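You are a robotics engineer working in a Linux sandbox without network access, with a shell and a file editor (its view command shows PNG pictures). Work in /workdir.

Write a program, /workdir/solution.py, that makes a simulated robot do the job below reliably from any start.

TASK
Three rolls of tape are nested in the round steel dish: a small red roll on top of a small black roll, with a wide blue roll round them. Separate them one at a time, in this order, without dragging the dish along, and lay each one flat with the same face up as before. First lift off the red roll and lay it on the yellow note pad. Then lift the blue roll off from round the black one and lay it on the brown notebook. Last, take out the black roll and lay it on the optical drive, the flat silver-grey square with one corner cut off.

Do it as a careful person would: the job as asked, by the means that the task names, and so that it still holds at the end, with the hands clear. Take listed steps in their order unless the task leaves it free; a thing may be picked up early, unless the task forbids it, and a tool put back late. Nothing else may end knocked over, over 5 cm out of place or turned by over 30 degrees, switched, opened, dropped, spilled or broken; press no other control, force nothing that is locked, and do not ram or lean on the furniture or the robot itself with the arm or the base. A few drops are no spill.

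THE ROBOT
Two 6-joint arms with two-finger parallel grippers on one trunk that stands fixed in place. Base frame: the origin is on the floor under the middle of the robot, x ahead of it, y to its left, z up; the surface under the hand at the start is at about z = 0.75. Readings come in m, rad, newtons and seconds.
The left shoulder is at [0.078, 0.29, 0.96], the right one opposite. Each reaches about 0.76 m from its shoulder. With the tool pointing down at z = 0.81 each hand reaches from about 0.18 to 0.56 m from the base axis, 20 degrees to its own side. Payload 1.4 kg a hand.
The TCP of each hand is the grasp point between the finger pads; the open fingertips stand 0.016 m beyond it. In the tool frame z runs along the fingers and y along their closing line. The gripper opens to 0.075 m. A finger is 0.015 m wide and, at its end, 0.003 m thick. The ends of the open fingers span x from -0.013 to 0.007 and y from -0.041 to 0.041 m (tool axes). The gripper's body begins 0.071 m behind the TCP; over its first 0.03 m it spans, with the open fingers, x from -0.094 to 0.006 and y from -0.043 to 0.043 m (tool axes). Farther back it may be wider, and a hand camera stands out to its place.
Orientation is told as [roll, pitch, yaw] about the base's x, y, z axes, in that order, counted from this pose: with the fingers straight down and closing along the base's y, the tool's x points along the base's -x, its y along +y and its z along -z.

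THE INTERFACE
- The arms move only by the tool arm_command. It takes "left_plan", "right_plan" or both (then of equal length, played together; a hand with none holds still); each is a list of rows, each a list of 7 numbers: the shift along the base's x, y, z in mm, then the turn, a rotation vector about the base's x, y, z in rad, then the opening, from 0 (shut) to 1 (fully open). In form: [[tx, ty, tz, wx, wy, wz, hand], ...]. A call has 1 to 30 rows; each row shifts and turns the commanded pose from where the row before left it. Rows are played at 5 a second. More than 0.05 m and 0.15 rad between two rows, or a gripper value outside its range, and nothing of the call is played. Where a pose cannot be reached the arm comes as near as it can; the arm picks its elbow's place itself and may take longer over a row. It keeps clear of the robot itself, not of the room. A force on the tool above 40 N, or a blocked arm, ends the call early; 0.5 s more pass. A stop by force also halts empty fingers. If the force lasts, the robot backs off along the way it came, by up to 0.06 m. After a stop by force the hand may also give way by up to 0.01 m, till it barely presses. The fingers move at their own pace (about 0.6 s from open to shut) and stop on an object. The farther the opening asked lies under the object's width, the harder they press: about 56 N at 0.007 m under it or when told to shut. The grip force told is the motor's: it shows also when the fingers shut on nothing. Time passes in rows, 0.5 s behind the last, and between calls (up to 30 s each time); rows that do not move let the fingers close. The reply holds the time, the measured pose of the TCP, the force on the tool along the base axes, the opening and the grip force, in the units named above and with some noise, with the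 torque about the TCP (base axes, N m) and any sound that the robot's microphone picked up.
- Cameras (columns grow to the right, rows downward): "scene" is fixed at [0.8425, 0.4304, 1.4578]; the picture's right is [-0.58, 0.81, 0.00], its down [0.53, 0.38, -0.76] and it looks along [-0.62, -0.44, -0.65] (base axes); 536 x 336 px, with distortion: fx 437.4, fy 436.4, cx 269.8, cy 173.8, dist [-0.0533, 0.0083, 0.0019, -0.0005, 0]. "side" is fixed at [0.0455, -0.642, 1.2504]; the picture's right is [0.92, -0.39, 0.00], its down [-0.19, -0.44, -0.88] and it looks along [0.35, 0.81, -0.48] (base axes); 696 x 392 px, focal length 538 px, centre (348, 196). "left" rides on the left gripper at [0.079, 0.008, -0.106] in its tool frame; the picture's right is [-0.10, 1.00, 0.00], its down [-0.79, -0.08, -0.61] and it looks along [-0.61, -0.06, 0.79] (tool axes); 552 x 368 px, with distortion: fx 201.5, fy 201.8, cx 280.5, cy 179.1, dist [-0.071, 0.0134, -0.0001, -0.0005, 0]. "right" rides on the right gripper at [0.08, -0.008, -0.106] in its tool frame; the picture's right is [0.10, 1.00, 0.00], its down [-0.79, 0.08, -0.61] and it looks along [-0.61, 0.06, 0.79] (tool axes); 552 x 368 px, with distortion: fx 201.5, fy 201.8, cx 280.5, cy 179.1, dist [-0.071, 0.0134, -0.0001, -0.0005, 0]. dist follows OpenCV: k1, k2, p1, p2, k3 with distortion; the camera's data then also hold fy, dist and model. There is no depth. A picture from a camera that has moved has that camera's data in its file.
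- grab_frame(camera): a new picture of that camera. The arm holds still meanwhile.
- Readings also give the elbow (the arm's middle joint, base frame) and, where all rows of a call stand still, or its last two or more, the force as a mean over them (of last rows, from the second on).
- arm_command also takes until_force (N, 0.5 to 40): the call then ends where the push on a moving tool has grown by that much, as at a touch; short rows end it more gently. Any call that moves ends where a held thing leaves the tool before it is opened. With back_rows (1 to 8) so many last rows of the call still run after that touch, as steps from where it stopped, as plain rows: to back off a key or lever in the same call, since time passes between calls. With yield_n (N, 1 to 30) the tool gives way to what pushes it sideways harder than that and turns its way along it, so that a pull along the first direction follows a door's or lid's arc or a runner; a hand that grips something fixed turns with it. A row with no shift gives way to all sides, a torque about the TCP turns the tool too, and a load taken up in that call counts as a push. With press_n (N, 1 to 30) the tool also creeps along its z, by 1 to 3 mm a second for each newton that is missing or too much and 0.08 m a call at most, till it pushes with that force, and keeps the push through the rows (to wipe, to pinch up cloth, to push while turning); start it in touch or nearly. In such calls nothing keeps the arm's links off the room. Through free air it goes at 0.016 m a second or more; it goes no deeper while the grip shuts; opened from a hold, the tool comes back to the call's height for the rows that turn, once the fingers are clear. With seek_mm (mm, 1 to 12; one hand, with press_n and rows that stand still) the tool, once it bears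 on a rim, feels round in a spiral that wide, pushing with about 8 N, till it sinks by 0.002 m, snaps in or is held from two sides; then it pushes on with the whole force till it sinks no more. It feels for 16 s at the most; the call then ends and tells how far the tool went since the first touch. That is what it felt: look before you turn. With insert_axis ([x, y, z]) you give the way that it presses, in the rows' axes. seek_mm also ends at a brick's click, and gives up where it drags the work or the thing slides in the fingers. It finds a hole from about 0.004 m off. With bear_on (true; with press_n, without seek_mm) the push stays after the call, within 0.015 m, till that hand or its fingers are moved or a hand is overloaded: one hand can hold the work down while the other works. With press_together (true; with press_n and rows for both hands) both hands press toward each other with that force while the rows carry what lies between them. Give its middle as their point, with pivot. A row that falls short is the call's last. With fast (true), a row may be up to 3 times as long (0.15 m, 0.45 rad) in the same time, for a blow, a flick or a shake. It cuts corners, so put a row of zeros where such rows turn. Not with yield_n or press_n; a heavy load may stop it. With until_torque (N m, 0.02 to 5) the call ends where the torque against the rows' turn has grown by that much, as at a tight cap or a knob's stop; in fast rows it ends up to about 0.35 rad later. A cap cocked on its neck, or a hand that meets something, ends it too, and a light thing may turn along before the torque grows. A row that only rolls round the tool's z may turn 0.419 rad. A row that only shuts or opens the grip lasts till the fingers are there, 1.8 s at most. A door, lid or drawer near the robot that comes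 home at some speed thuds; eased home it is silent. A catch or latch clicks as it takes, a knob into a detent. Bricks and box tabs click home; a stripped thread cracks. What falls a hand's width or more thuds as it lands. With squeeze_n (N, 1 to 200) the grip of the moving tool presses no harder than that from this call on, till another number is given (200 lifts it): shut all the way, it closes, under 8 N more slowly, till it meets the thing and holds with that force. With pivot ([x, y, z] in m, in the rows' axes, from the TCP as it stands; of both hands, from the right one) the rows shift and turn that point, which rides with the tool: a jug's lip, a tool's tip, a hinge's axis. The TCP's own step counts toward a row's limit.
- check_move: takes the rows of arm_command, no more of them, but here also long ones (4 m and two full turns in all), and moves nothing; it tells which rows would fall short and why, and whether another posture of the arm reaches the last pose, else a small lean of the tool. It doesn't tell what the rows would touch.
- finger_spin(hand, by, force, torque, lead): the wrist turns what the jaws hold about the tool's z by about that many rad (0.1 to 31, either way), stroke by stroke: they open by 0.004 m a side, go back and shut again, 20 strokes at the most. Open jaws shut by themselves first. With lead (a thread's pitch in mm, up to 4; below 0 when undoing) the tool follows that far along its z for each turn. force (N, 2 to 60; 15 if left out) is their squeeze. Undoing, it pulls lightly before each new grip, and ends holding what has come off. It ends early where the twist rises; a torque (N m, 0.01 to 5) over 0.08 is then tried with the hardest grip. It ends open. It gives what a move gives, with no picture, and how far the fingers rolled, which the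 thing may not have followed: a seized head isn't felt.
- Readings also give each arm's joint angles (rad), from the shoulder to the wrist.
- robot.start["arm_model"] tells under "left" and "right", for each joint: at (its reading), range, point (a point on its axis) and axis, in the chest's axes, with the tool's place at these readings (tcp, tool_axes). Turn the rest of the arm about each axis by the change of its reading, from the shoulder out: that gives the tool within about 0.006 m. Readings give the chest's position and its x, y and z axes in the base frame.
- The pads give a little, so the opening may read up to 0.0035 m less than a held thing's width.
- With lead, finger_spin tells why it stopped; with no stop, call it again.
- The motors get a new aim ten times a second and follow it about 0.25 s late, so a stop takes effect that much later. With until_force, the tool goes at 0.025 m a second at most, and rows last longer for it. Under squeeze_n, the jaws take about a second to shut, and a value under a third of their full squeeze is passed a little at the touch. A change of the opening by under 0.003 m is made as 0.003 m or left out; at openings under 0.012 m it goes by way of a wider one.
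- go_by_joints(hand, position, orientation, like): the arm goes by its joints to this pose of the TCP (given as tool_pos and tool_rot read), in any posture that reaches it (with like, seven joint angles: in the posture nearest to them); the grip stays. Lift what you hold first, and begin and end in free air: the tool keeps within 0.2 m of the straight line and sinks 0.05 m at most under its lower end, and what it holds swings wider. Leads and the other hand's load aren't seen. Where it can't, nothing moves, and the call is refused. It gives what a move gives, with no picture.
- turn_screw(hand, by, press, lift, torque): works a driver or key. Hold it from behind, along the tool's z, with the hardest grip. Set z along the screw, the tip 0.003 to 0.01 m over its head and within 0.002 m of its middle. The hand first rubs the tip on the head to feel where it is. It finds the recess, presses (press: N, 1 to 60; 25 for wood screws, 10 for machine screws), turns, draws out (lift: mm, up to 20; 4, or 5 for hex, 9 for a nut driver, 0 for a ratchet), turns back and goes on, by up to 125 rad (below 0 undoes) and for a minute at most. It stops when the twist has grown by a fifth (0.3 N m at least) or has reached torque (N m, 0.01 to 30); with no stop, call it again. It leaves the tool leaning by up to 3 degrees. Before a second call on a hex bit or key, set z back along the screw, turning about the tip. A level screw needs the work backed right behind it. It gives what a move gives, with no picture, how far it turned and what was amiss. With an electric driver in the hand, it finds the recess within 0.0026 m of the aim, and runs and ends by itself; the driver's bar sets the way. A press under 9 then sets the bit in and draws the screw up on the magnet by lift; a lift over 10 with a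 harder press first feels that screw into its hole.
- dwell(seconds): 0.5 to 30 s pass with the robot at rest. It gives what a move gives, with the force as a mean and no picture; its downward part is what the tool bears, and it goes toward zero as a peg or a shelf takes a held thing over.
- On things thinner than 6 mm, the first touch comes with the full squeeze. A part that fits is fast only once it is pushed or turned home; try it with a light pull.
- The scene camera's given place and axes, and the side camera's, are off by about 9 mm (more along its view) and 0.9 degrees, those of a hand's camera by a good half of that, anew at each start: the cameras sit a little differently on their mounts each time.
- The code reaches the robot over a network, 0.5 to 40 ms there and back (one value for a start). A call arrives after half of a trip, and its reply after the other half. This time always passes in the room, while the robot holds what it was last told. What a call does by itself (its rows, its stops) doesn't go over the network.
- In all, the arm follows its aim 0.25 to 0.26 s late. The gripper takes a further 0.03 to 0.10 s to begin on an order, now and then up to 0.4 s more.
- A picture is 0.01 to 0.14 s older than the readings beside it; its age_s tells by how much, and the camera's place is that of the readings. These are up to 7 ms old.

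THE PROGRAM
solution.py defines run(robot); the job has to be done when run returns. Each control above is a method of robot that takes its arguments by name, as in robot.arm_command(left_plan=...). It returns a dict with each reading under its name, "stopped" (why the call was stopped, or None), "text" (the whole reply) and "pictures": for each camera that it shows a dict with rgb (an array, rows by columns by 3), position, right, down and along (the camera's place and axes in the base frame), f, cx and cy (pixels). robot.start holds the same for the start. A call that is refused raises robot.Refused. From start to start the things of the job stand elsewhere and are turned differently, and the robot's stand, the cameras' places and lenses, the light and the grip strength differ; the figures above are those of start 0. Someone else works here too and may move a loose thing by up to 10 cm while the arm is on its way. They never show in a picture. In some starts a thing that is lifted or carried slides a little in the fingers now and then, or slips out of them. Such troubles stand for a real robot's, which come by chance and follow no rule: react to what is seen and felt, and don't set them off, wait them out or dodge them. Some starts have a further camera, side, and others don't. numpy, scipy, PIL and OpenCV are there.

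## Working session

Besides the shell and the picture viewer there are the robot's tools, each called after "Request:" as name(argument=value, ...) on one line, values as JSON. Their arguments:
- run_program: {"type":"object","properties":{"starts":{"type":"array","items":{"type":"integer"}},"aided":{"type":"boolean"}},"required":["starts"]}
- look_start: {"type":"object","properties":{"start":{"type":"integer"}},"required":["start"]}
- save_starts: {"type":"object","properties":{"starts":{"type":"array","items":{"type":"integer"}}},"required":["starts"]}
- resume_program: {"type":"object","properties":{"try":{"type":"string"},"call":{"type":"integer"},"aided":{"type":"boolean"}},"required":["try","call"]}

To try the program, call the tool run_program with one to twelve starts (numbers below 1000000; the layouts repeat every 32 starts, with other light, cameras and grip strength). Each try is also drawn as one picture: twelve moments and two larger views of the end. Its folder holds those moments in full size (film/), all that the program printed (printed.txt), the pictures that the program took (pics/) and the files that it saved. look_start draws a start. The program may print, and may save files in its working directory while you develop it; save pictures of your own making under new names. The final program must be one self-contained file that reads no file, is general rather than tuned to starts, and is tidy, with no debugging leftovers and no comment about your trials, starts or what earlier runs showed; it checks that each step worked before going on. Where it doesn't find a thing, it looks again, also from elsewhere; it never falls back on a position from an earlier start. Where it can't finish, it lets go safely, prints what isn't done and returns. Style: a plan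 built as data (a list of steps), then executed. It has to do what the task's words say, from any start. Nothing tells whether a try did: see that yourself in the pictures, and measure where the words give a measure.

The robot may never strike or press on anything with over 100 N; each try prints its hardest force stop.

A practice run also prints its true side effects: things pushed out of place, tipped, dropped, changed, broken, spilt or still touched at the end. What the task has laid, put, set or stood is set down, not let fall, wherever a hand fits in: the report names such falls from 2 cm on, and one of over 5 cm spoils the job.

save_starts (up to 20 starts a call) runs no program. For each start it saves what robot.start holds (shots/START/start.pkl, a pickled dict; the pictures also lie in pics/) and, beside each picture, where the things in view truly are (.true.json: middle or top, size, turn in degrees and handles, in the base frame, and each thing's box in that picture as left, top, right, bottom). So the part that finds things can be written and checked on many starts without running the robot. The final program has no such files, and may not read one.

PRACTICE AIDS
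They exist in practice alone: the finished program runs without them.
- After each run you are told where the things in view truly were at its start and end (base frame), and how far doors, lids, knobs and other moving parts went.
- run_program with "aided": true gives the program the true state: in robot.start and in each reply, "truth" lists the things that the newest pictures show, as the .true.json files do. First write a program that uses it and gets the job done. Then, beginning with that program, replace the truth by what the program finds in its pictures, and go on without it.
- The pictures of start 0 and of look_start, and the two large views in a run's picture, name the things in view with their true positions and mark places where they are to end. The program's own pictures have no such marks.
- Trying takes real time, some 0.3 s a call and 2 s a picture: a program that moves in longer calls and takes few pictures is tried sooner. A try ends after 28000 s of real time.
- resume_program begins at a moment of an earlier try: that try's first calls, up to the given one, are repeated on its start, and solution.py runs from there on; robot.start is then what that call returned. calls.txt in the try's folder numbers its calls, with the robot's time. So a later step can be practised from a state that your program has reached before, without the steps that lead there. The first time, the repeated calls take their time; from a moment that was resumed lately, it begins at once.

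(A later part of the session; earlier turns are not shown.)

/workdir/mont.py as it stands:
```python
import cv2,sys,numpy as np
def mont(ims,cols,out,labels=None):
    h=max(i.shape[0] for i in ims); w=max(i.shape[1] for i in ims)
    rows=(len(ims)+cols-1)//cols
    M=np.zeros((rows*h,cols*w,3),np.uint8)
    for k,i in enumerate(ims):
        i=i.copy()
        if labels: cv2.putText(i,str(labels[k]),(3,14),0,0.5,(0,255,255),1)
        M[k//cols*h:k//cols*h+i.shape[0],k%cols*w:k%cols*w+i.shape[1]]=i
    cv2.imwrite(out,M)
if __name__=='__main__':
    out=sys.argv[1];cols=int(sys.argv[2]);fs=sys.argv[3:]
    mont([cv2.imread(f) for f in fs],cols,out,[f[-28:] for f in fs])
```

View /workdir/v/a.png

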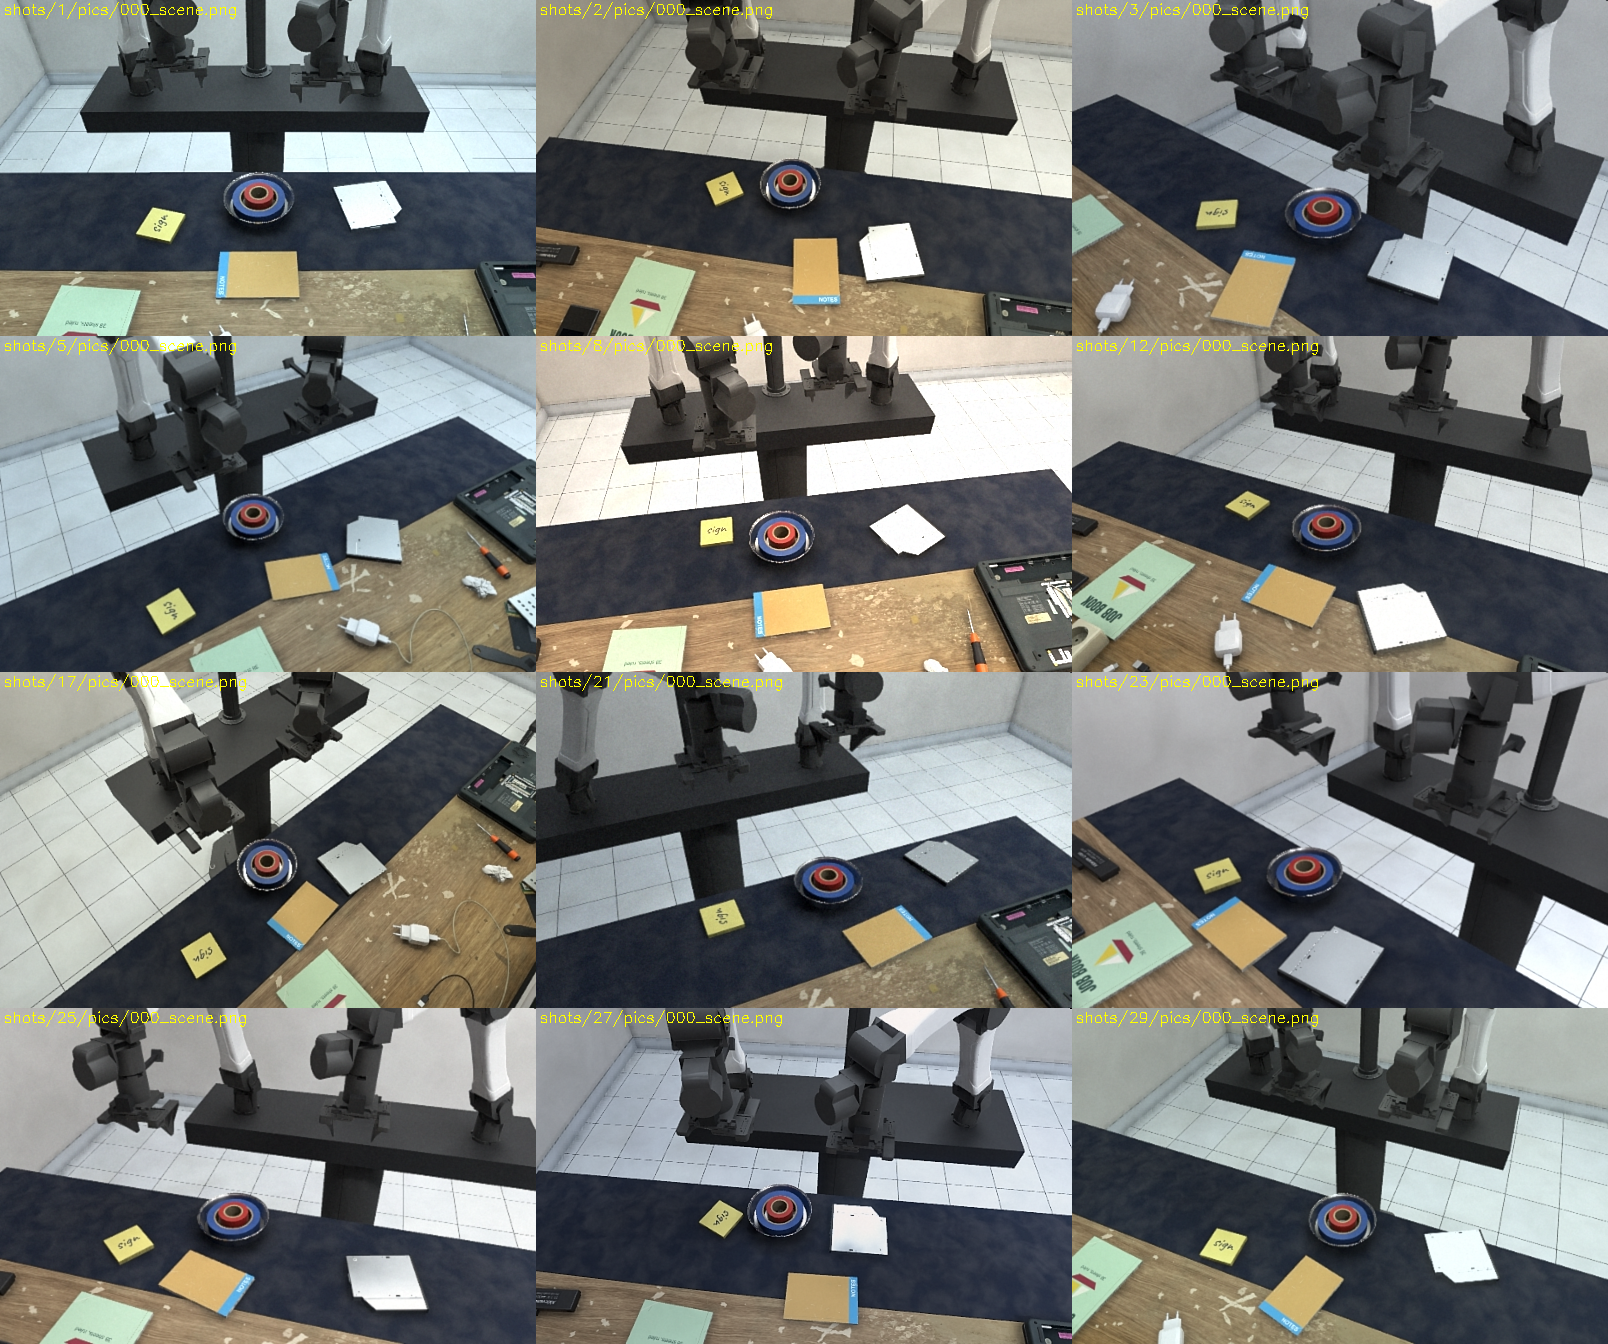

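View /workdir/v/b.png

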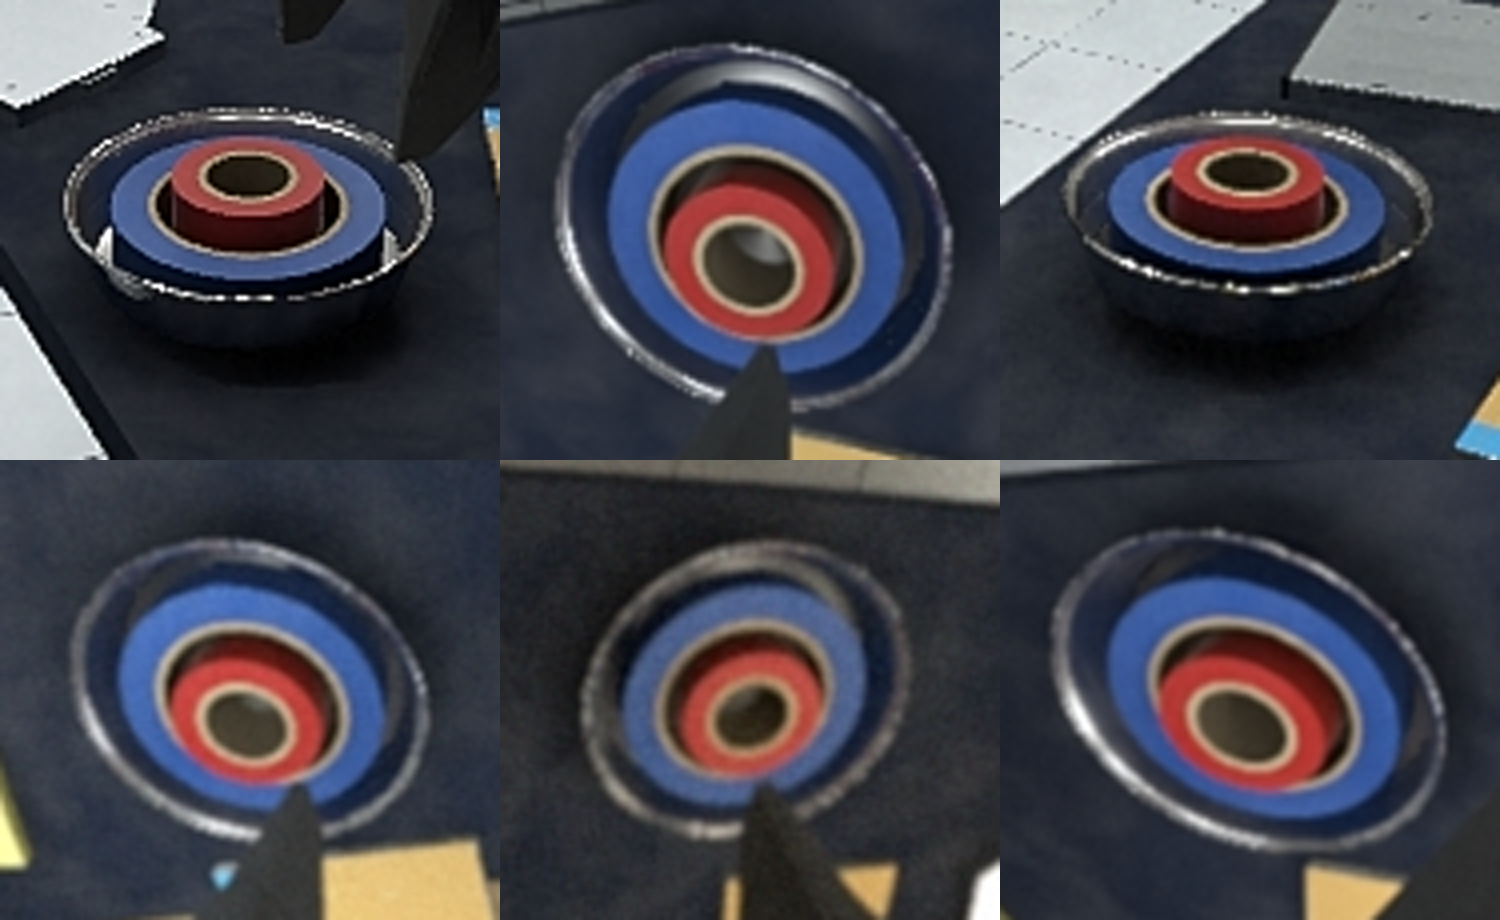

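```bash
cd /workdir; cat > kin.py <<'E'
import numpy as np,pickle
from scipy.spatial.transform import Rotation as Ro
from scipy.optimize import least_squares
R0=np.diag([-1.,1,-1])
class Arm:
    def __init__(s,m,chest=(0,0,.96)):
        s.at=np.array(m['at']);s.rng=np.array(m['range']);s.pt=np.array(m['point'])+chest;s.ax=np.array(m['axis'])
        s.tcp=np.array(m['tcp'])+chest;s.R=np.array(m['tool_axes']).T
        s.j=[i for i in range(7) if np.linalg.norm(s.ax[i])>.5]
    def fk(s,q):
        R=np.eye(3);t=np.zeros(3)
        for i in s.j:
            Q=Ro.from_rotvec(s.ax[i]*(q[i]-s.at[i])).as_matrix()
            t=t+R@(s.pt[i]-Q@s.pt[i]);R=R@Q
        return R@s.tcp+t,R@s.R
    def ik(s,p,R,q0=None):
        q=s.at.copy() if q0 is None else q0.copy()
        def f(x):
            q[s.j]=x;a,B=s.fk(q)
            return np.r_[a-p,.2*Ro.from_matrix(B@R.T).as_rotvec()]
        r=least_squares(f,q[s.j],bounds=(s.rng[s.j,0],s.rng[s.j,1]))
        q[s.j]=r.x
        return q,np.linalg.norm(r.fun)
if __name__=='__main__':
    np.set_printoptions(precision=3,suppress=True)
    d=pickle.load(open('shots/0/start.pkl','rb'))
    A=Arm(d['arm_model']['right'])
    for z in (.78,.86):
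      for pitch in (0,10,20,30,40):
        out=[]
        for yaw in (0,30,60,90):
            R=Ro.from_euler('yz',[-pitch,yaw],degrees=True).as_matrix()@R0
            q=None;best=0
            for r in np.arange(.3,.8,.01):
                q,e=A.ik(np.array([.06+r,-.3,z]),R,q)
                if e<1e-3 : best=r;qq=q.copy()
                elif best: break
            out.append(round(best,2))
        print(z,pitch,out,qq)
E
python3 kin.py
python3 - <<'E'
import cv2
from mont import mont
ims=[cv2.resize(cv2.imread(f'shots/{s}/pics/000_{c}.png'),None,fx=1.5,fy=1.5,interpolation=cv2.INTER_CUBIC) for s,c in [(1,'left'),(8,'right'),(12,'left'),(21,'right')]]
mont(ims,2,'v/a.png')
E
```

```text
0.78 0 [np.float64(0.49), np.float64(0.49), np.float64(0.51), np.float64(0.53)] [ 0.083  1.401  0.     0.348  1.393  1.571 -1.488]
0.78 10 [np.float64(0.53), np.float64(0.53), np.float64(0.53), np.float64(0.53)] [ 0.027  1.355  0.     0.421  1.361  1.396 -1.543]
0.78 20 [np.float64(0.57), np.float64(0.56), np.float64(0.55), np.float64(0.53)] [-0.029  1.385  0.     0.361  1.407  1.222 -1.602]
0.78 30 [np.float64(0.61), np.float64(0.6), np.float64(0.57), np.float64(0.52)] [-0.086  1.292  0.     0.569  1.33   1.049 -1.67 ]
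0.78 40 [np.float64(0.65), np.float64(0.64), np.float64(0.59), np.float64(0.52)] [-0.14   1.464  0.     0.264  1.53   0.881 -1.752]
0.86 0 [np.float64(0.47), np.float64(0.47), np.float64(0.49), np.float64(0.51)] [ 0.086  1.162  0.     0.508  1.472  1.571 -1.485]
0.86 10 [np.float64(0.51), np.float64(0.51), np.float64(0.51), np.float64(0.51)] [ 0.028  1.144  0.     0.523  1.47   1.396 -1.542]
0.86 20 [np.float64(0.55), np.float64(0.55), np.float64(0.53), np.float64(0.51)] [-0.03   1.161  0.     0.49   1.502  1.222 -1.603]
0.86 30 [np.float64(0.6), np.float64(0.59), np.float64(0.55), np.float64(0.5)] [-0.09   1.093  0.     0.645  1.456  1.05  -1.674]
0.86 40 [np.float64(0.64), np.float64(0.62), np.float64(0.57), np.float64(0.5)] [-0.145  1.156  0.     0.565  1.536  0.882 -1.756]
```

View /workdir/v/a.png

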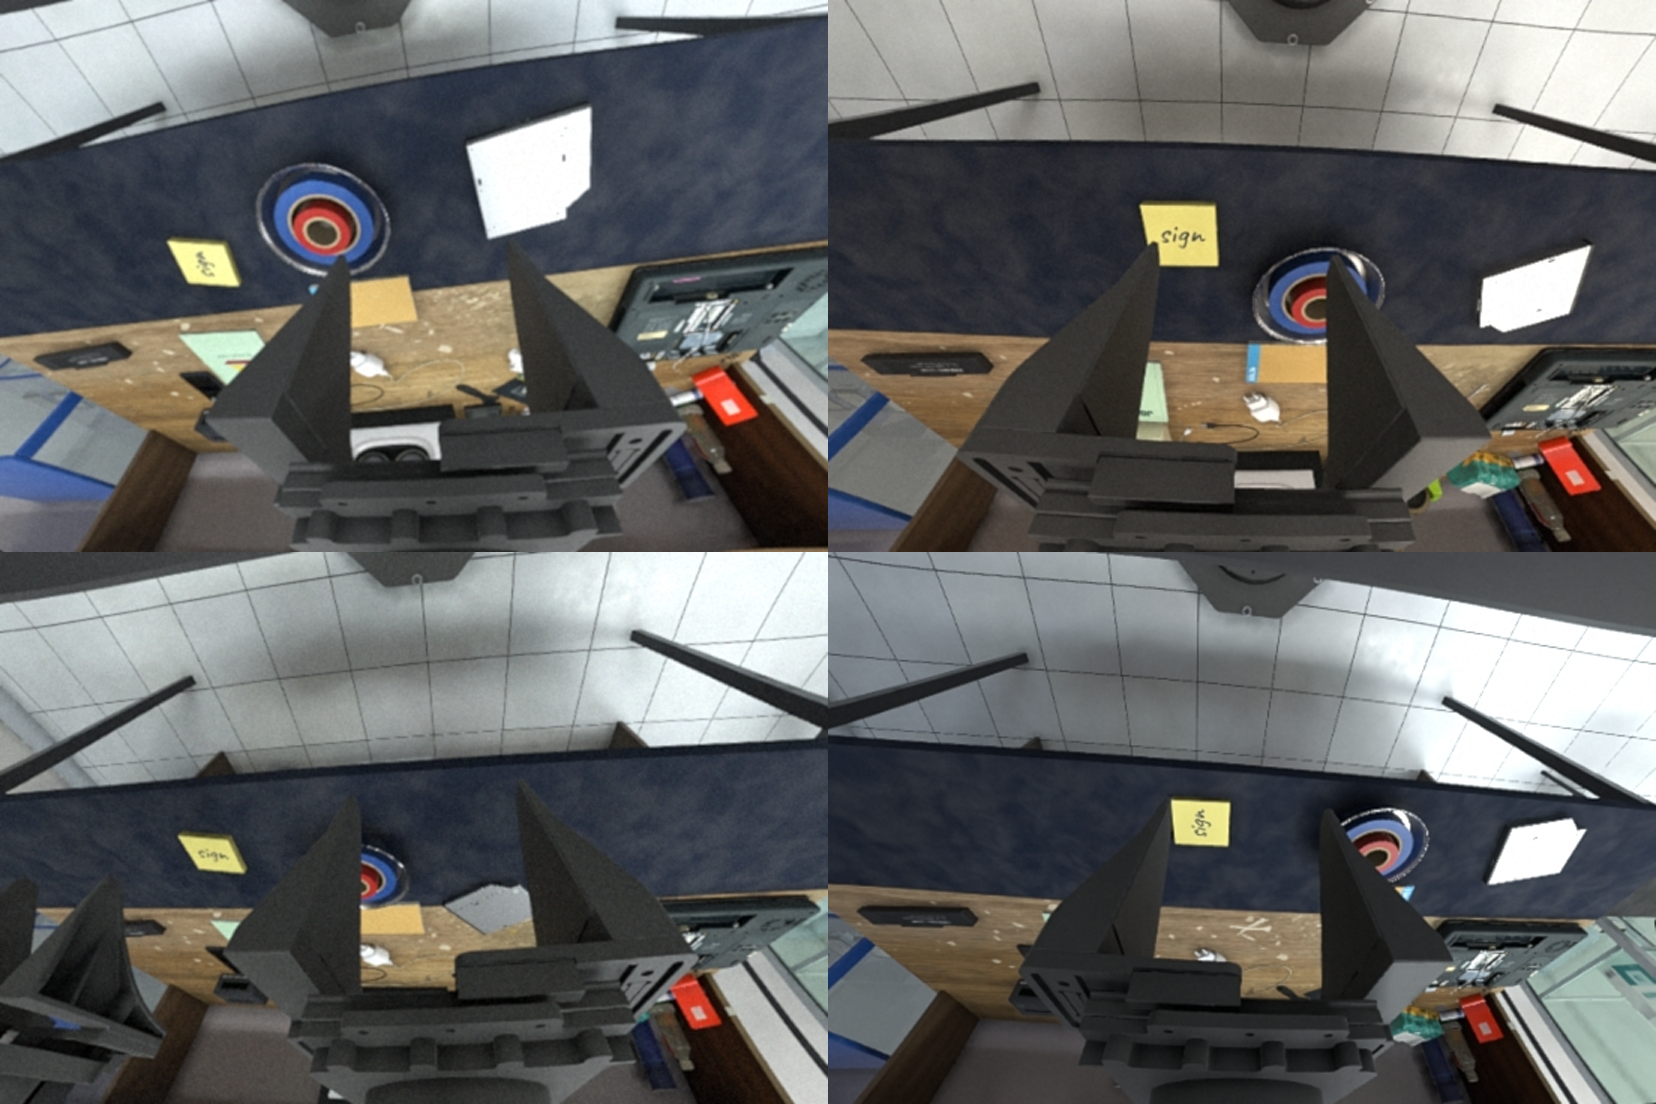

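```bash
cd /workdir; cat > solution.py <<'E'
import numpy as np, pickle, time, os
from scipy.spatial.transform import Rotation as Ro
np.set_printoptions(precision=4,suppress=True)
R0=np.diag([-1.,1,-1])
def run(robot):
    log=[]
    print(os.getcwd(), [a for a in dir(robot) if not a.startswith('_')])
    h='left'
    r=robot.start
    print(r.keys())
    cp=np.array(r[h+'_tool_pos']); cR=Ro.from_euler('xyz',r[h+'_tool_rot'])
    st={'p':cp,'R':cR,'g':1.0}
    def go(p,R,g=None,step=.02,hold=0,tag='',**kw):
        g=st['g'] if g is None else g
        d=np.array(p)-st['p']; w=(R*st['R'].inv()).as_rotvec()
        n=int(max(1,np.ceil(np.linalg.norm(d)/step),np.ceil(np.linalg.norm(w)/.1)))
        rows=[[*(d/n*1000),*(w/n),g]]*n+[[0,0,0,0,0,0,g]]*hold
        t=time.time()
        r=robot.arm_command(**{h+'_plan':rows},**kw)
        st.update(p=np.array(p),R=R,g=g)
        e=(Ro.from_euler('xyz',r[h+'_tool_rot'])*R.inv()).as_rotvec()
        print(tag,r['clock'],'cmd',st['p'],'err',(np.array(r[h+'_tool_pos'])-p)*1000,np.degrees(e).round(1),r[h+'_force'],r[h+'_width'],r['stopped'],list(r['pictures']),round(time.time()-t,2))
        log.append((tag,dict(st),r))
        return r
    def pic(tag):
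        t=time.time()
        r=robot.grab_frame(camera=h); log.append((tag,dict(st),r)); print(' pic',r['clock'],list(r.keys())[:5],time.time()-t)
        return r
    c=np.array([t['centre'] for t in r['truth'] if 'dish' in t['name']][0]); c[2]=0
    I=Ro.identity()
    r=go(c+[0,0,.9],I,tag='above'); print(r['text'])
    r=pic('a'); print(r['text'])
    go(c+[0,0,.85],I,tag='low');pic('b')
    for k in range(4): go(st['p']+[.001,0,0],I,tag='x+1')
    for k in range(4): go(st['p']+[-.001,0,0],I,tag='x-1')
    for k in range(4): go(st['p']+[0,.001,0],I,tag='y+1')
    for k in range(4): go(st['p']+[0,-.001,0],I,tag='y-1')
    for k in range(4): go(st['p']+[0,0,.002],I,tag='z+2')
    for k in range(4): go(st['p']+[0,0,-.002],I,tag='z-2')
    go(st['p'],I,hold=5,tag='hold')
    go(st['p'],I,g=.5,tag='half');pic('c')
    go(st['p'],I,g=0,tag='shut');pic('d')
    go(st['p'],I,g=1,tag='open')
    P=Ro.from_euler('y',-30,degrees=True)
    go(c+[0,0,.85],P,tag='pitch');pic('e')
    go(c+[0,-.047,.84],P,g=.5,tag='pitch');pic('f')
    go(c+[.17,0,.83],P,g=1,tag='pitch');pic('g')
    go(c+[0,.24,.86],I,g=1,tag='drive');pic('h')
    print(robot.check_move(left_plan=[[400,0,0,0,0,0,1]])['text'])
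    pickle.dump(log,open('log.pkl','wb'))
E
```

```text
(no output)
```

Request:
run_program(starts=[0], aided=true)

```text
start 0: the program crashed; ended at 2 s after 2 calls; force stops 0; side effects: none; picture: runs/003_start0/film.png
truly, at the start (base frame, m): insulating tape middle [0.35, 0.048, 0.792], turned -90.0 degrees; sticky notes middle [0.426, -0.228, 0.755], turned -162.0 degrees; masking tape middle [0.35, 0.048, 0.776], turned -90.0 degrees; brown notebook middle [0.524, 0.039, 0.753], turned 156.0 degrees; insulating tape middle [0.35, 0.048, 0.773], turned -90.0 degrees; optical drive middle [0.337, 0.294, 0.756], turned -157.0 degrees; steel parts dish middle [0.35, 0.048, 0.771], turned -90.0 degrees; brown notebook cover middle [0.524, 0.039, 0.758], turned to -0.0 degrees (shut 0.0, open 180.0)
truly, at the end (base frame, m): insulating tape middle [0.35, 0.048, 0.792], turned -90.0 degrees; sticky notes middle [0.426, -0.228, 0.755], turned -162.0 degrees; masking tape middle [0.35, 0.048, 0.776], turned -90.0 degrees; brown notebook middle [0.524, 0.039, 0.753], turned 156.0 degrees; insulating tape middle [0.35, 0.048, 0.773], turned -90.0 degrees; optical drive middle [0.337, 0.294, 0.756], turned -157.0 degrees; steel parts dish middle [0.35, 0.048, 0.771], turned -90.0 degrees; brown notebook cover middle [0.524, 0.039, 0.758], turned to -0.0 degrees (shut 0.0, open 180.0); usb charger middle [0.704, -0.038, 0.764], turned 124.0 degrees
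truly, parts that move: brown notebook cover turns from 0 (shut) to 180 (open) degrees: -0 at the start, -0 to -0 on the way, -0 at the end
/workdir/runs/003_start0 ['Refused', 'start']
dict_keys(['stopped', 'text', 'clock', 'left_tool_pos', 'left_tool_rot', 'left_force', 'left_ft_torque', 'left_width', 'left_gripper_force', 'left_joint angles', 'left_elbow', 'right_tool_pos', 'right_tool_rot', 'right_force', 'right_ft_torque', 'right_width', 'right_gripper_force', 'right_joint angles', 'right_elbow', 'chest position', 'chest axes', 'truth', 'pictures', 'arm_model'])
above 1.9 cmd [0.35  0.048 0.9  ] err [-0.2  2.   2.4] [-0.1  0.2 -0.1] [-6.8, 6.5, -1.8] 0.075 None [] 1.08
clock: 1.9
left_tool_pos: [0.3498, 0.05, 0.9024]
left_tool_rot: [-0.002, 0.003, -0.002]
left_force: [-6.8, 6.5, -1.8]
left_ft_torque: [-0.03, 0.07, -0.02]
left_width: 0.075
left_gripper_force: 0.1
left_joint angles: [0.642, 0.595, 0.0, 1.36, 1.189, 1.567, 0.639]
left_elbow: [0.1939, 0.2, 1.179]
right_tool_pos: [0.3087, -0.1233, 0.9486]
right_tool_rot: [0.007, 0.002, 0.005]
right_force: [-0.5, -0.4, -0.1]
right_ft_torque: [0.02, 0.01, 0.01]
right_width: 0.075
right_gripper_force: 0.0
right_joint angles: [0.541, 0.271, 0.0, 1.642, 1.227, 1.564, 0.536]
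right_elbow: [0.1379, -0.253, 1.2139]
left joints allow a turn about the tool's z of: [0.698, -1.396]
chest position: [-0.0002, -0.0, 0.96]
chest axes: [[1.0, 0.0, 0.0], [0.0, 1.0, 0.0], [0.0, 0.0, 1.0]]
Traceback (most recent call last):
  File "solution.py", line 32, in run
    r=pic('a'); print(r['text'])
  File "solution.py", line 27, in pic
    r=robot.grab_frame(camera=h); log.append((tag,dict(st),r)); print(' pic',r['clock'],list(r.keys())[:5],time.time()-t)
                                                                             ~^^^^^^^^^
KeyError: 'clock'
```

```bash
cd /workdir; sed -i "s/print(' pic',r\['clock'\],list(r.keys())\[:5\],time.time()-t)/print(' pic',list(r.keys()),round(time.time()-t,2))/; s/r=go(c+\[0,0,.9\],I,tag='above'); print(r\['text'\])/r=go(c+[0,0,.9],I,tag='above')/; /print(r.keys())/d" solution.py
```

```text
(no output)
```

Request:
run_program(starts=[0], aided=true)

```text
start 0: the program ran to its end; ended at 34 s after 43 calls; force stops 0; side effects: none; picture: runs/004_start0/film.png
truly, at the start (base frame, m): insulating tape middle [0.35, 0.048, 0.792], turned -90.0 degrees; sticky notes middle [0.426, -0.228, 0.755], turned -162.0 degrees; masking tape middle [0.35, 0.048, 0.776], turned -90.0 degrees; brown notebook middle [0.524, 0.039, 0.753], turned 156.0 degrees; insulating tape middle [0.35, 0.048, 0.773], turned -90.0 degrees; optical drive middle [0.337, 0.294, 0.756], turned -157.0 degrees; steel parts dish middle [0.35, 0.048, 0.771], turned -90.0 degrees; brown notebook cover middle [0.524, 0.039, 0.758], turned to -0.0 degrees (shut 0.0, open 180.0)
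truly, at the end (base frame, m): insulating tape middle [0.35, 0.048, 0.792], turned -90.0 degrees; sticky notes middle [0.426, -0.228, 0.755], turned -162.0 degrees; masking tape middle [0.35, 0.048, 0.776], turned -90.0 degrees; brown notebook middle [0.524, 0.039, 0.753], turned 156.0 degrees; insulating tape middle [0.35, 0.048, 0.773], turned -90.0 degrees; optical drive middle [0.337, 0.294, 0.756], turned -157.0 degrees; steel parts dish middle [0.35, 0.048, 0.771], turned -90.0 degrees; brown notebook cover middle [0.524, 0.039, 0.758], turned to -0.0 degrees (shut 0.0, open 180.0); cross head screwdriver middle [0.717, 0.357, 0.758], turned -102.0 degrees; crumpled tissue middle [0.767, 0.264, 0.76]; blue memory module middle [0.671, 0.586, 0.775], turned -91.0 degrees; battery lock slider middle [0.619, 0.653, 0.777], slid to 0.0 (shut 0.0, open 0.006); laptop lid middle [0.676, 0.594, 0.754], turned to -0.0 degrees (shut 0.0, open 130.0)
truly, parts that move: brown notebook cover turns from 0 (shut) to 180 (open) degrees: -0 at the start, -0 to -0 on the way, -0 at the end; green notebook cover turns from 0 (shut) to 180 (open) degrees: -0 at the start, -0 to -0 on the way, -0 at the end; laptop lid turns from 0 (shut) to 130 (open) degrees: -0 at the start, -0 to -0 on the way, -0 at the end; battery lock slider slides from 0 (shut) to 6 (open) mm: 0 at the start, 0 to 0 on the way, 0 at the end
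] [1.5, -0.5, 0.6] 0.075 None [] 0.43
y-1 14.2 cmd [0.35  0.049 0.85 ] err [-1.9  1.5 -2.4] [ 0.1  0.6 -0.1] [-0.1, 1.5, -1.1] 0.075 None [] 0.47
y-1 14.9 cmd [0.35  0.048 0.85 ] err [-1.9  2.2 -2.5] [ 0.1  0.6 -0.1] [-1.2, 1.4, -0.6] 0.075 None [] 0.43
z+2 15.6 cmd [0.35  0.048 0.852] err [-2.  2. -4.] [ 0.1  0.6 -0.1] [0.1, 0.8, -1.3] 0.075 None [] 0.45
z+2 16.4 cmd [0.35  0.048 0.854] err [-2.4  2.3 -5.7] [ 0.2  0.7 -0.1] [0.0, 2.3, -0.9] 0.075 None [] 0.64
z+2 17.1 cmd [0.35  0.048 0.856] err [-1.8  2.  -5.4] [ 0.2  0.7 -0.1] [-0.2, 0.9, -2.1] 0.075 None [] 0.45
z+2 17.8 cmd [0.35  0.048 0.858] err [-2.1  2.4 -6.4] [ 0.3  0.8 -0.1] [1.2, 0.1, -1.5] 0.075 None [] 0.44
z-2 18.6 cmd [0.35  0.048 0.856] err [-2.   2.2 -4.5] [ 0.3  0.8 -0.1] [1.3, -0.2, -0.7] 0.075 None [] 0.44
z-2 19.3 cmd [0.35  0.048 0.854] err [-1.9  2.1 -2.5] [ 0.3  0.8 -0.1] [0.9, 0.2, -1.4] 0.075 None [] 0.45
z-2 20.0 cmd [0.35  0.048 0.852] err [-1.3  1.3 -1. ] [ 0.1  0.6 -0.1] [0.7, 0.5, -0.6] 0.075 None [] 0.45
z-2 20.8 cmd [0.35  0.048 0.85 ] err [-0.6  0.6  1.1] [ 0.   0.4 -0.1] [1.1, 1.4, -0.4] 0.075 None [] 0.31
hold 22.5 cmd [0.35  0.048 0.85 ] err [-0.7  0.6  1.2] [ 0.   0.4 -0.1] [1.0, 0.5, 0.0] 0.075 None [] 0.71
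half 23.6 cmd [0.35  0.048 0.85 ] err [0.  0.4 0. ] [-0.1  0.2 -0.1] [2.4, -1.3, -0.5] 0.0381 None [] 0.41
 pic ['stopped', 'text', 'taken', 'truth', 'pictures'] 0.41
shut 24.6 cmd [0.35  0.048 0.85 ] err [-0.2  0.8  0. ] [-0.1  0.3 -0.1] [-0.9, 0.4, -0.1] 0.0 None [] 0.43
 pic ['stopped', 'text', 'taken', 'truth', 'pictures'] 0.34
open 25.8 cmd [0.35  0.048 0.85 ] err [0.1 0.9 0. ] [ 0.1  0.2 -0.1] [-1.6, 1.0, -0.3] 0.075 None [] 0.41
pitch 27.5 cmd [0.35  0.048 0.85 ] err [ 1.   0.2 -2.5] [ 0.1  0.6 -0.2] [3.3, -3.2, 0.8] 0.075 None [] 0.65
 pic ['stopped', 'text', 'taken', 'truth', 'pictures'] 0.53
pitch 28.5 cmd [0.35  0.001 0.84 ] err [ 0.4 22.3  6.6] [-0.5 -0.1 -0.4] [-1.2, 3.3, -0.5] 0.0381 None [] 0.54
 pic ['stopped', 'text', 'taken', 'truth', 'pictures'] 0.37
pitch 30.8 cmd [0.52  0.048 0.83 ] err [-0.4 21.5  7.2] [-0.2 -0.5  0.3] [-8.6, 4.0, -0.1] 0.075 None [] 1.17
 pic ['stopped', 'text', 'taken', 'truth', 'pictures'] 0.47
drive 34.4 cmd [0.35  0.288 0.86 ] err [ 3.  19.8  3.2] [ 0.3 -0.1  0.3] [3.7, -0.6, -0.9] 0.075 None [] 1.51
 pic ['stopped', 'text', 'taken', 'truth', 'pictures'] 0.52
left hand would fall short: row 1 (row 1: joint 4 at its end (1 is at the shoulder); short by 0.22 m and 0.0 rad; no clear posture reaches the last pose from here)
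```

```bash
cd /workdir; head -c 3000 runs/004_start0/printed.txt; ls runs/004_start0 runs/004_start0/pics; tail -12 runs/004_start0/calls.txt | cut -c1-200; python3 - <<'E'
import pickle,cv2
from mont import mont
L=pickle.load(open('runs/004_start0/log.pkl','rb'))
ims=[r['pictures']['left']['rgb'][...,::-1] for t,s,r in L if r['pictures']]
mont(ims,3,'v/a.png')
print([r['text'] for t,s,r in L if t=='pitch'][1])
E
```

```text
/workdir/runs/004_start0 ['Refused', 'start']
above 1.9 cmd [0.35  0.048 0.9  ] err [-0.2  2.   2.4] [-0.1  0.2 -0.1] [-6.8, 6.5, -1.8] 0.075 None [] 1.26
 pic ['stopped', 'text', 'taken', 'truth', 'pictures'] 0.54
taken
low 3.1 cmd [0.35  0.048 0.85 ] err [ 2.5 -0.8  5.8] [-0.7 -0.5 -0.1] [-0.6, 0.3, 2.3] 0.075 None [] 0.73
 pic ['stopped', 'text', 'taken', 'truth', 'pictures'] 0.5
x+1 3.9 cmd [0.351 0.048 0.85 ] err [ 1.7 -0.6  5.9] [-0.6 -0.4 -0.1] [-1.5, 2.0, 1.0] 0.075 None [] 0.47
x+1 4.6 cmd [0.352 0.048 0.85 ] err [ 0.1 -0.3  4. ] [-0.4 -0.1 -0.1] [-1.6, 2.9, 0.6] 0.075 None [] 0.44
x+1 5.3 cmd [0.353 0.048 0.85 ] err [-0.5 -0.1  2.7] [-0.3  0.  -0.1] [-4.6, 4.5, -0.8] 0.075 None [] 0.45
x+1 6.1 cmd [0.354 0.048 0.85 ] err [-0.3 -0.3  2.7] [-0.4 -0.1 -0. ] [-5.0, 2.6, -0.8] 0.075 None [] 0.55
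x-1 6.8 cmd [0.353 0.048 0.85 ] err [ 0.4 -0.8  2.7] [-0.4 -0.1 -0. ] [-2.5, 2.1, 0.8] 0.075 None [] 0.44
x-1 7.5 cmd [0.352 0.048 0.85 ] err [ 1.2 -1.3  3. ] [-0.4 -0.1 -0.1] [-0.1, -0.4, 0.6] 0.075 None [] 0.44
x-1 8.3 cmd [0.351 0.048 0.85 ] err [ 1.2 -0.9  2. ] [-0.3  0.  -0.1] [1.5, -0.7, 1.1] 0.075 None [] 0.46
x-1 9.0 cmd [0.35  0.048 0.85 ] err [ 1.2 -0.2  0.3] [-0.2  0.1 -0.1] [2.2, -1.9, 1.0] 0.075 None [] 0.5
y+1 9.8 cmd [0.35  0.049 0.85 ] err [ 1.2 -1.1  0.2] [-0.2  0.1 -0.1] [2.0, 0.0, 0.9] 0.075 None [] 0.44
y+1 10.5 cmd [0.35 0.05 0.85] err [ 0.2 -0.5 -0.6] [-0.1  0.3 -0.1] [3.1, -2.0, 0.6] 0.075 None [] 0.44
y+1 11.2 cmd [0.35  0.051 0.85 ] err [-0.4 -1.1 -1.2] [ 0.   0.4 -0.1] [2.8, -3.3, 0.0] 0.075 None [] 0.61
y+1 12.0 cmd [0.35  0.052 0.85 ] err [-0.7 -0.5 -2.6] [0.1 0.6 0.1] [0.4, -1.4, 0.8] 0.075 None [] 0.43
y-1 12.7 cmd [0.35  0.051 0.85 ] err [-1.5 -0.3 -2.6] [ 0.1  0.6 -0.1] [1.9, -1.3, 0.2] 0.075 None [] 0.47
y-1 13.4 cmd [0.35 0.05 0.85] err [-1.5  0.7 -2.5] [ 0.1  0.6 -0.1] [1.5, -0.5, 0.6] 0.075 None [] 0.43
y-1 14.2 cmd [0.35  0.049 0.85 ] err [-1.9  1.5 -2.4] [ 0.1  0.6 -0.1] [-0.1, 1.5, -1.1] 0.075 None [] 0.47
y-1 14.9 cmd [0.35  0.048 0.85 ] err [-1.9  2.2 -2.5] [ 0.1  0.6 -0.1] [-1.2, 1.4, -0.6] 0.075 None [] 0.43
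z+2 15.6 cmd [0.35  0.048 0.852] err [-2.  2. -4.] [ 0.1  0.6 -0.1] [0.1, 0.8, -1.3] 0.075 None [] 0.45
z+2 16.4 cmd [0.35  0.048 0.854] err [-2.4  2.3 -5.7] [ 0.2  0.7 -0.1] [0.0, 2.3, -0.9] 0.075 None [] 0.64
z+2 17.1 cmd [0.35  0.048 0.856] err [-1.8  2.  -5.4] [ 0.2  0.7 -0.1] [-0.2, 0.9, -2.1] 0.075 None [] 0.45
z+2 17.8 cmd [0.35  0.048 0.858] err [-2.1  2.4 -6.4] [ 0.3  0.8 -0.1] [1.2, 0.1, -1.5] 0.075 None [] 0.44
z-2 18.6 cmd [0.35  0.048 0.856] err [-2.   2.2 -4.5] [ 0.3  0.8 -0.1] [1.3, -0.2, -0.7] 0.075 None [] 0.44
z-2 19.3 cmd [0.35  0.048 0.854] err [-1.9  2.1 -2.5] [ 0.3  0.8 -0.1] [0.9, 0.2, -1.4] 0.075 None [] 0.45
z-2 20.0 cmd [0.35  0.048 0.852] err [-1.3  1.3 -1. ] [ 0.1  0.6 -0.1] [0.7, 0.5, -0.6] 0.075 None [] 0.45
z-2 20.8 cmd [0.35  0.048 0.85 ] err [-0.6  0.6  1.1] [ 0.   0.4 -0.1] [1.1, 1.4, -0.4] 0.075 None [] 0.31
hold 22.5 cmd [0.35  0.048 0.85 ] err [-0.7  0.6  1.2] [ 0.   runs/004_start0:
calls.txt
film
film.png
log.pkl
pics
printed.txt
solution.py

runs/004_start0/pics:
000_left.json
000_left.png
000_right.json
000_right.png
000_scene.json
000_scene.png
000_side.json
000_side.png
002_left.json
002_left.png
004_left.json
004_left.png
035_left.json
035_left.png
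037_left.json
037_left.png
041_left.json
041_left.png
043_left.json
043_left.png
045_left.json
045_left.png
048_left.json
048_left.png
32 24.6 s arm_command
33 24.6 s grab_frame
34 25.8 s arm_command
35 27.5 s arm_command
36 27.5 s grab_frame
37 28.5 s arm_command
38 28.5 s grab_frame
39 30.8 s arm_command
40 30.8 s grab_frame
41 34.4 s arm_command
42 34.4 s grab_frame
43 34.4 s check_move
clock: 28.5
left_tool_pos: [0.3504, 0.0233, 0.8466]
left_tool_rot: [-0.01, -0.525, -0.002]
left_force: [-1.2, 3.3, -0.5]
left_ft_torque: [-0.06, -0.01, -0.07]
left_width: 0.0381
left_gripper_force: 0.0
left_joint angles: [0.843, 0.391, 0.0, 1.929, 0.445, 1.948, 0.766]
left_elbow: [0.1401, 0.2102, 1.204]
left hand out of reach, approached as far as the arm can: row 2 (row 2: the arm would meet the other arm; short by 0.006 m and 0.0 rad)
right_tool_pos: [0.3086, -0.1233, 0.9486]
right_tool_rot: [0.007, 0.002, 0.005]
right_force: [0.1, 0.2, -0.6]
right_ft_torque: [0.02, 0.0, 0.02]
right_width: 0.075
right_gripper_force: 0.1
right_joint angles: [0.541, 0.271, 0.0, 1.642, 1.227, 1.564, 0.536]
right_elbow: [0.1379, -0.253, 1.2139]
left joints allow a turn about the tool's z of: [0.0, -1.222]
chest position: [-0.0002, -0.0, 0.96]
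chest axes: [[1.0, 0.0, 0.0], [0.0, 1.0, 0.0], [0.0, 0.0, 1.0]]
```

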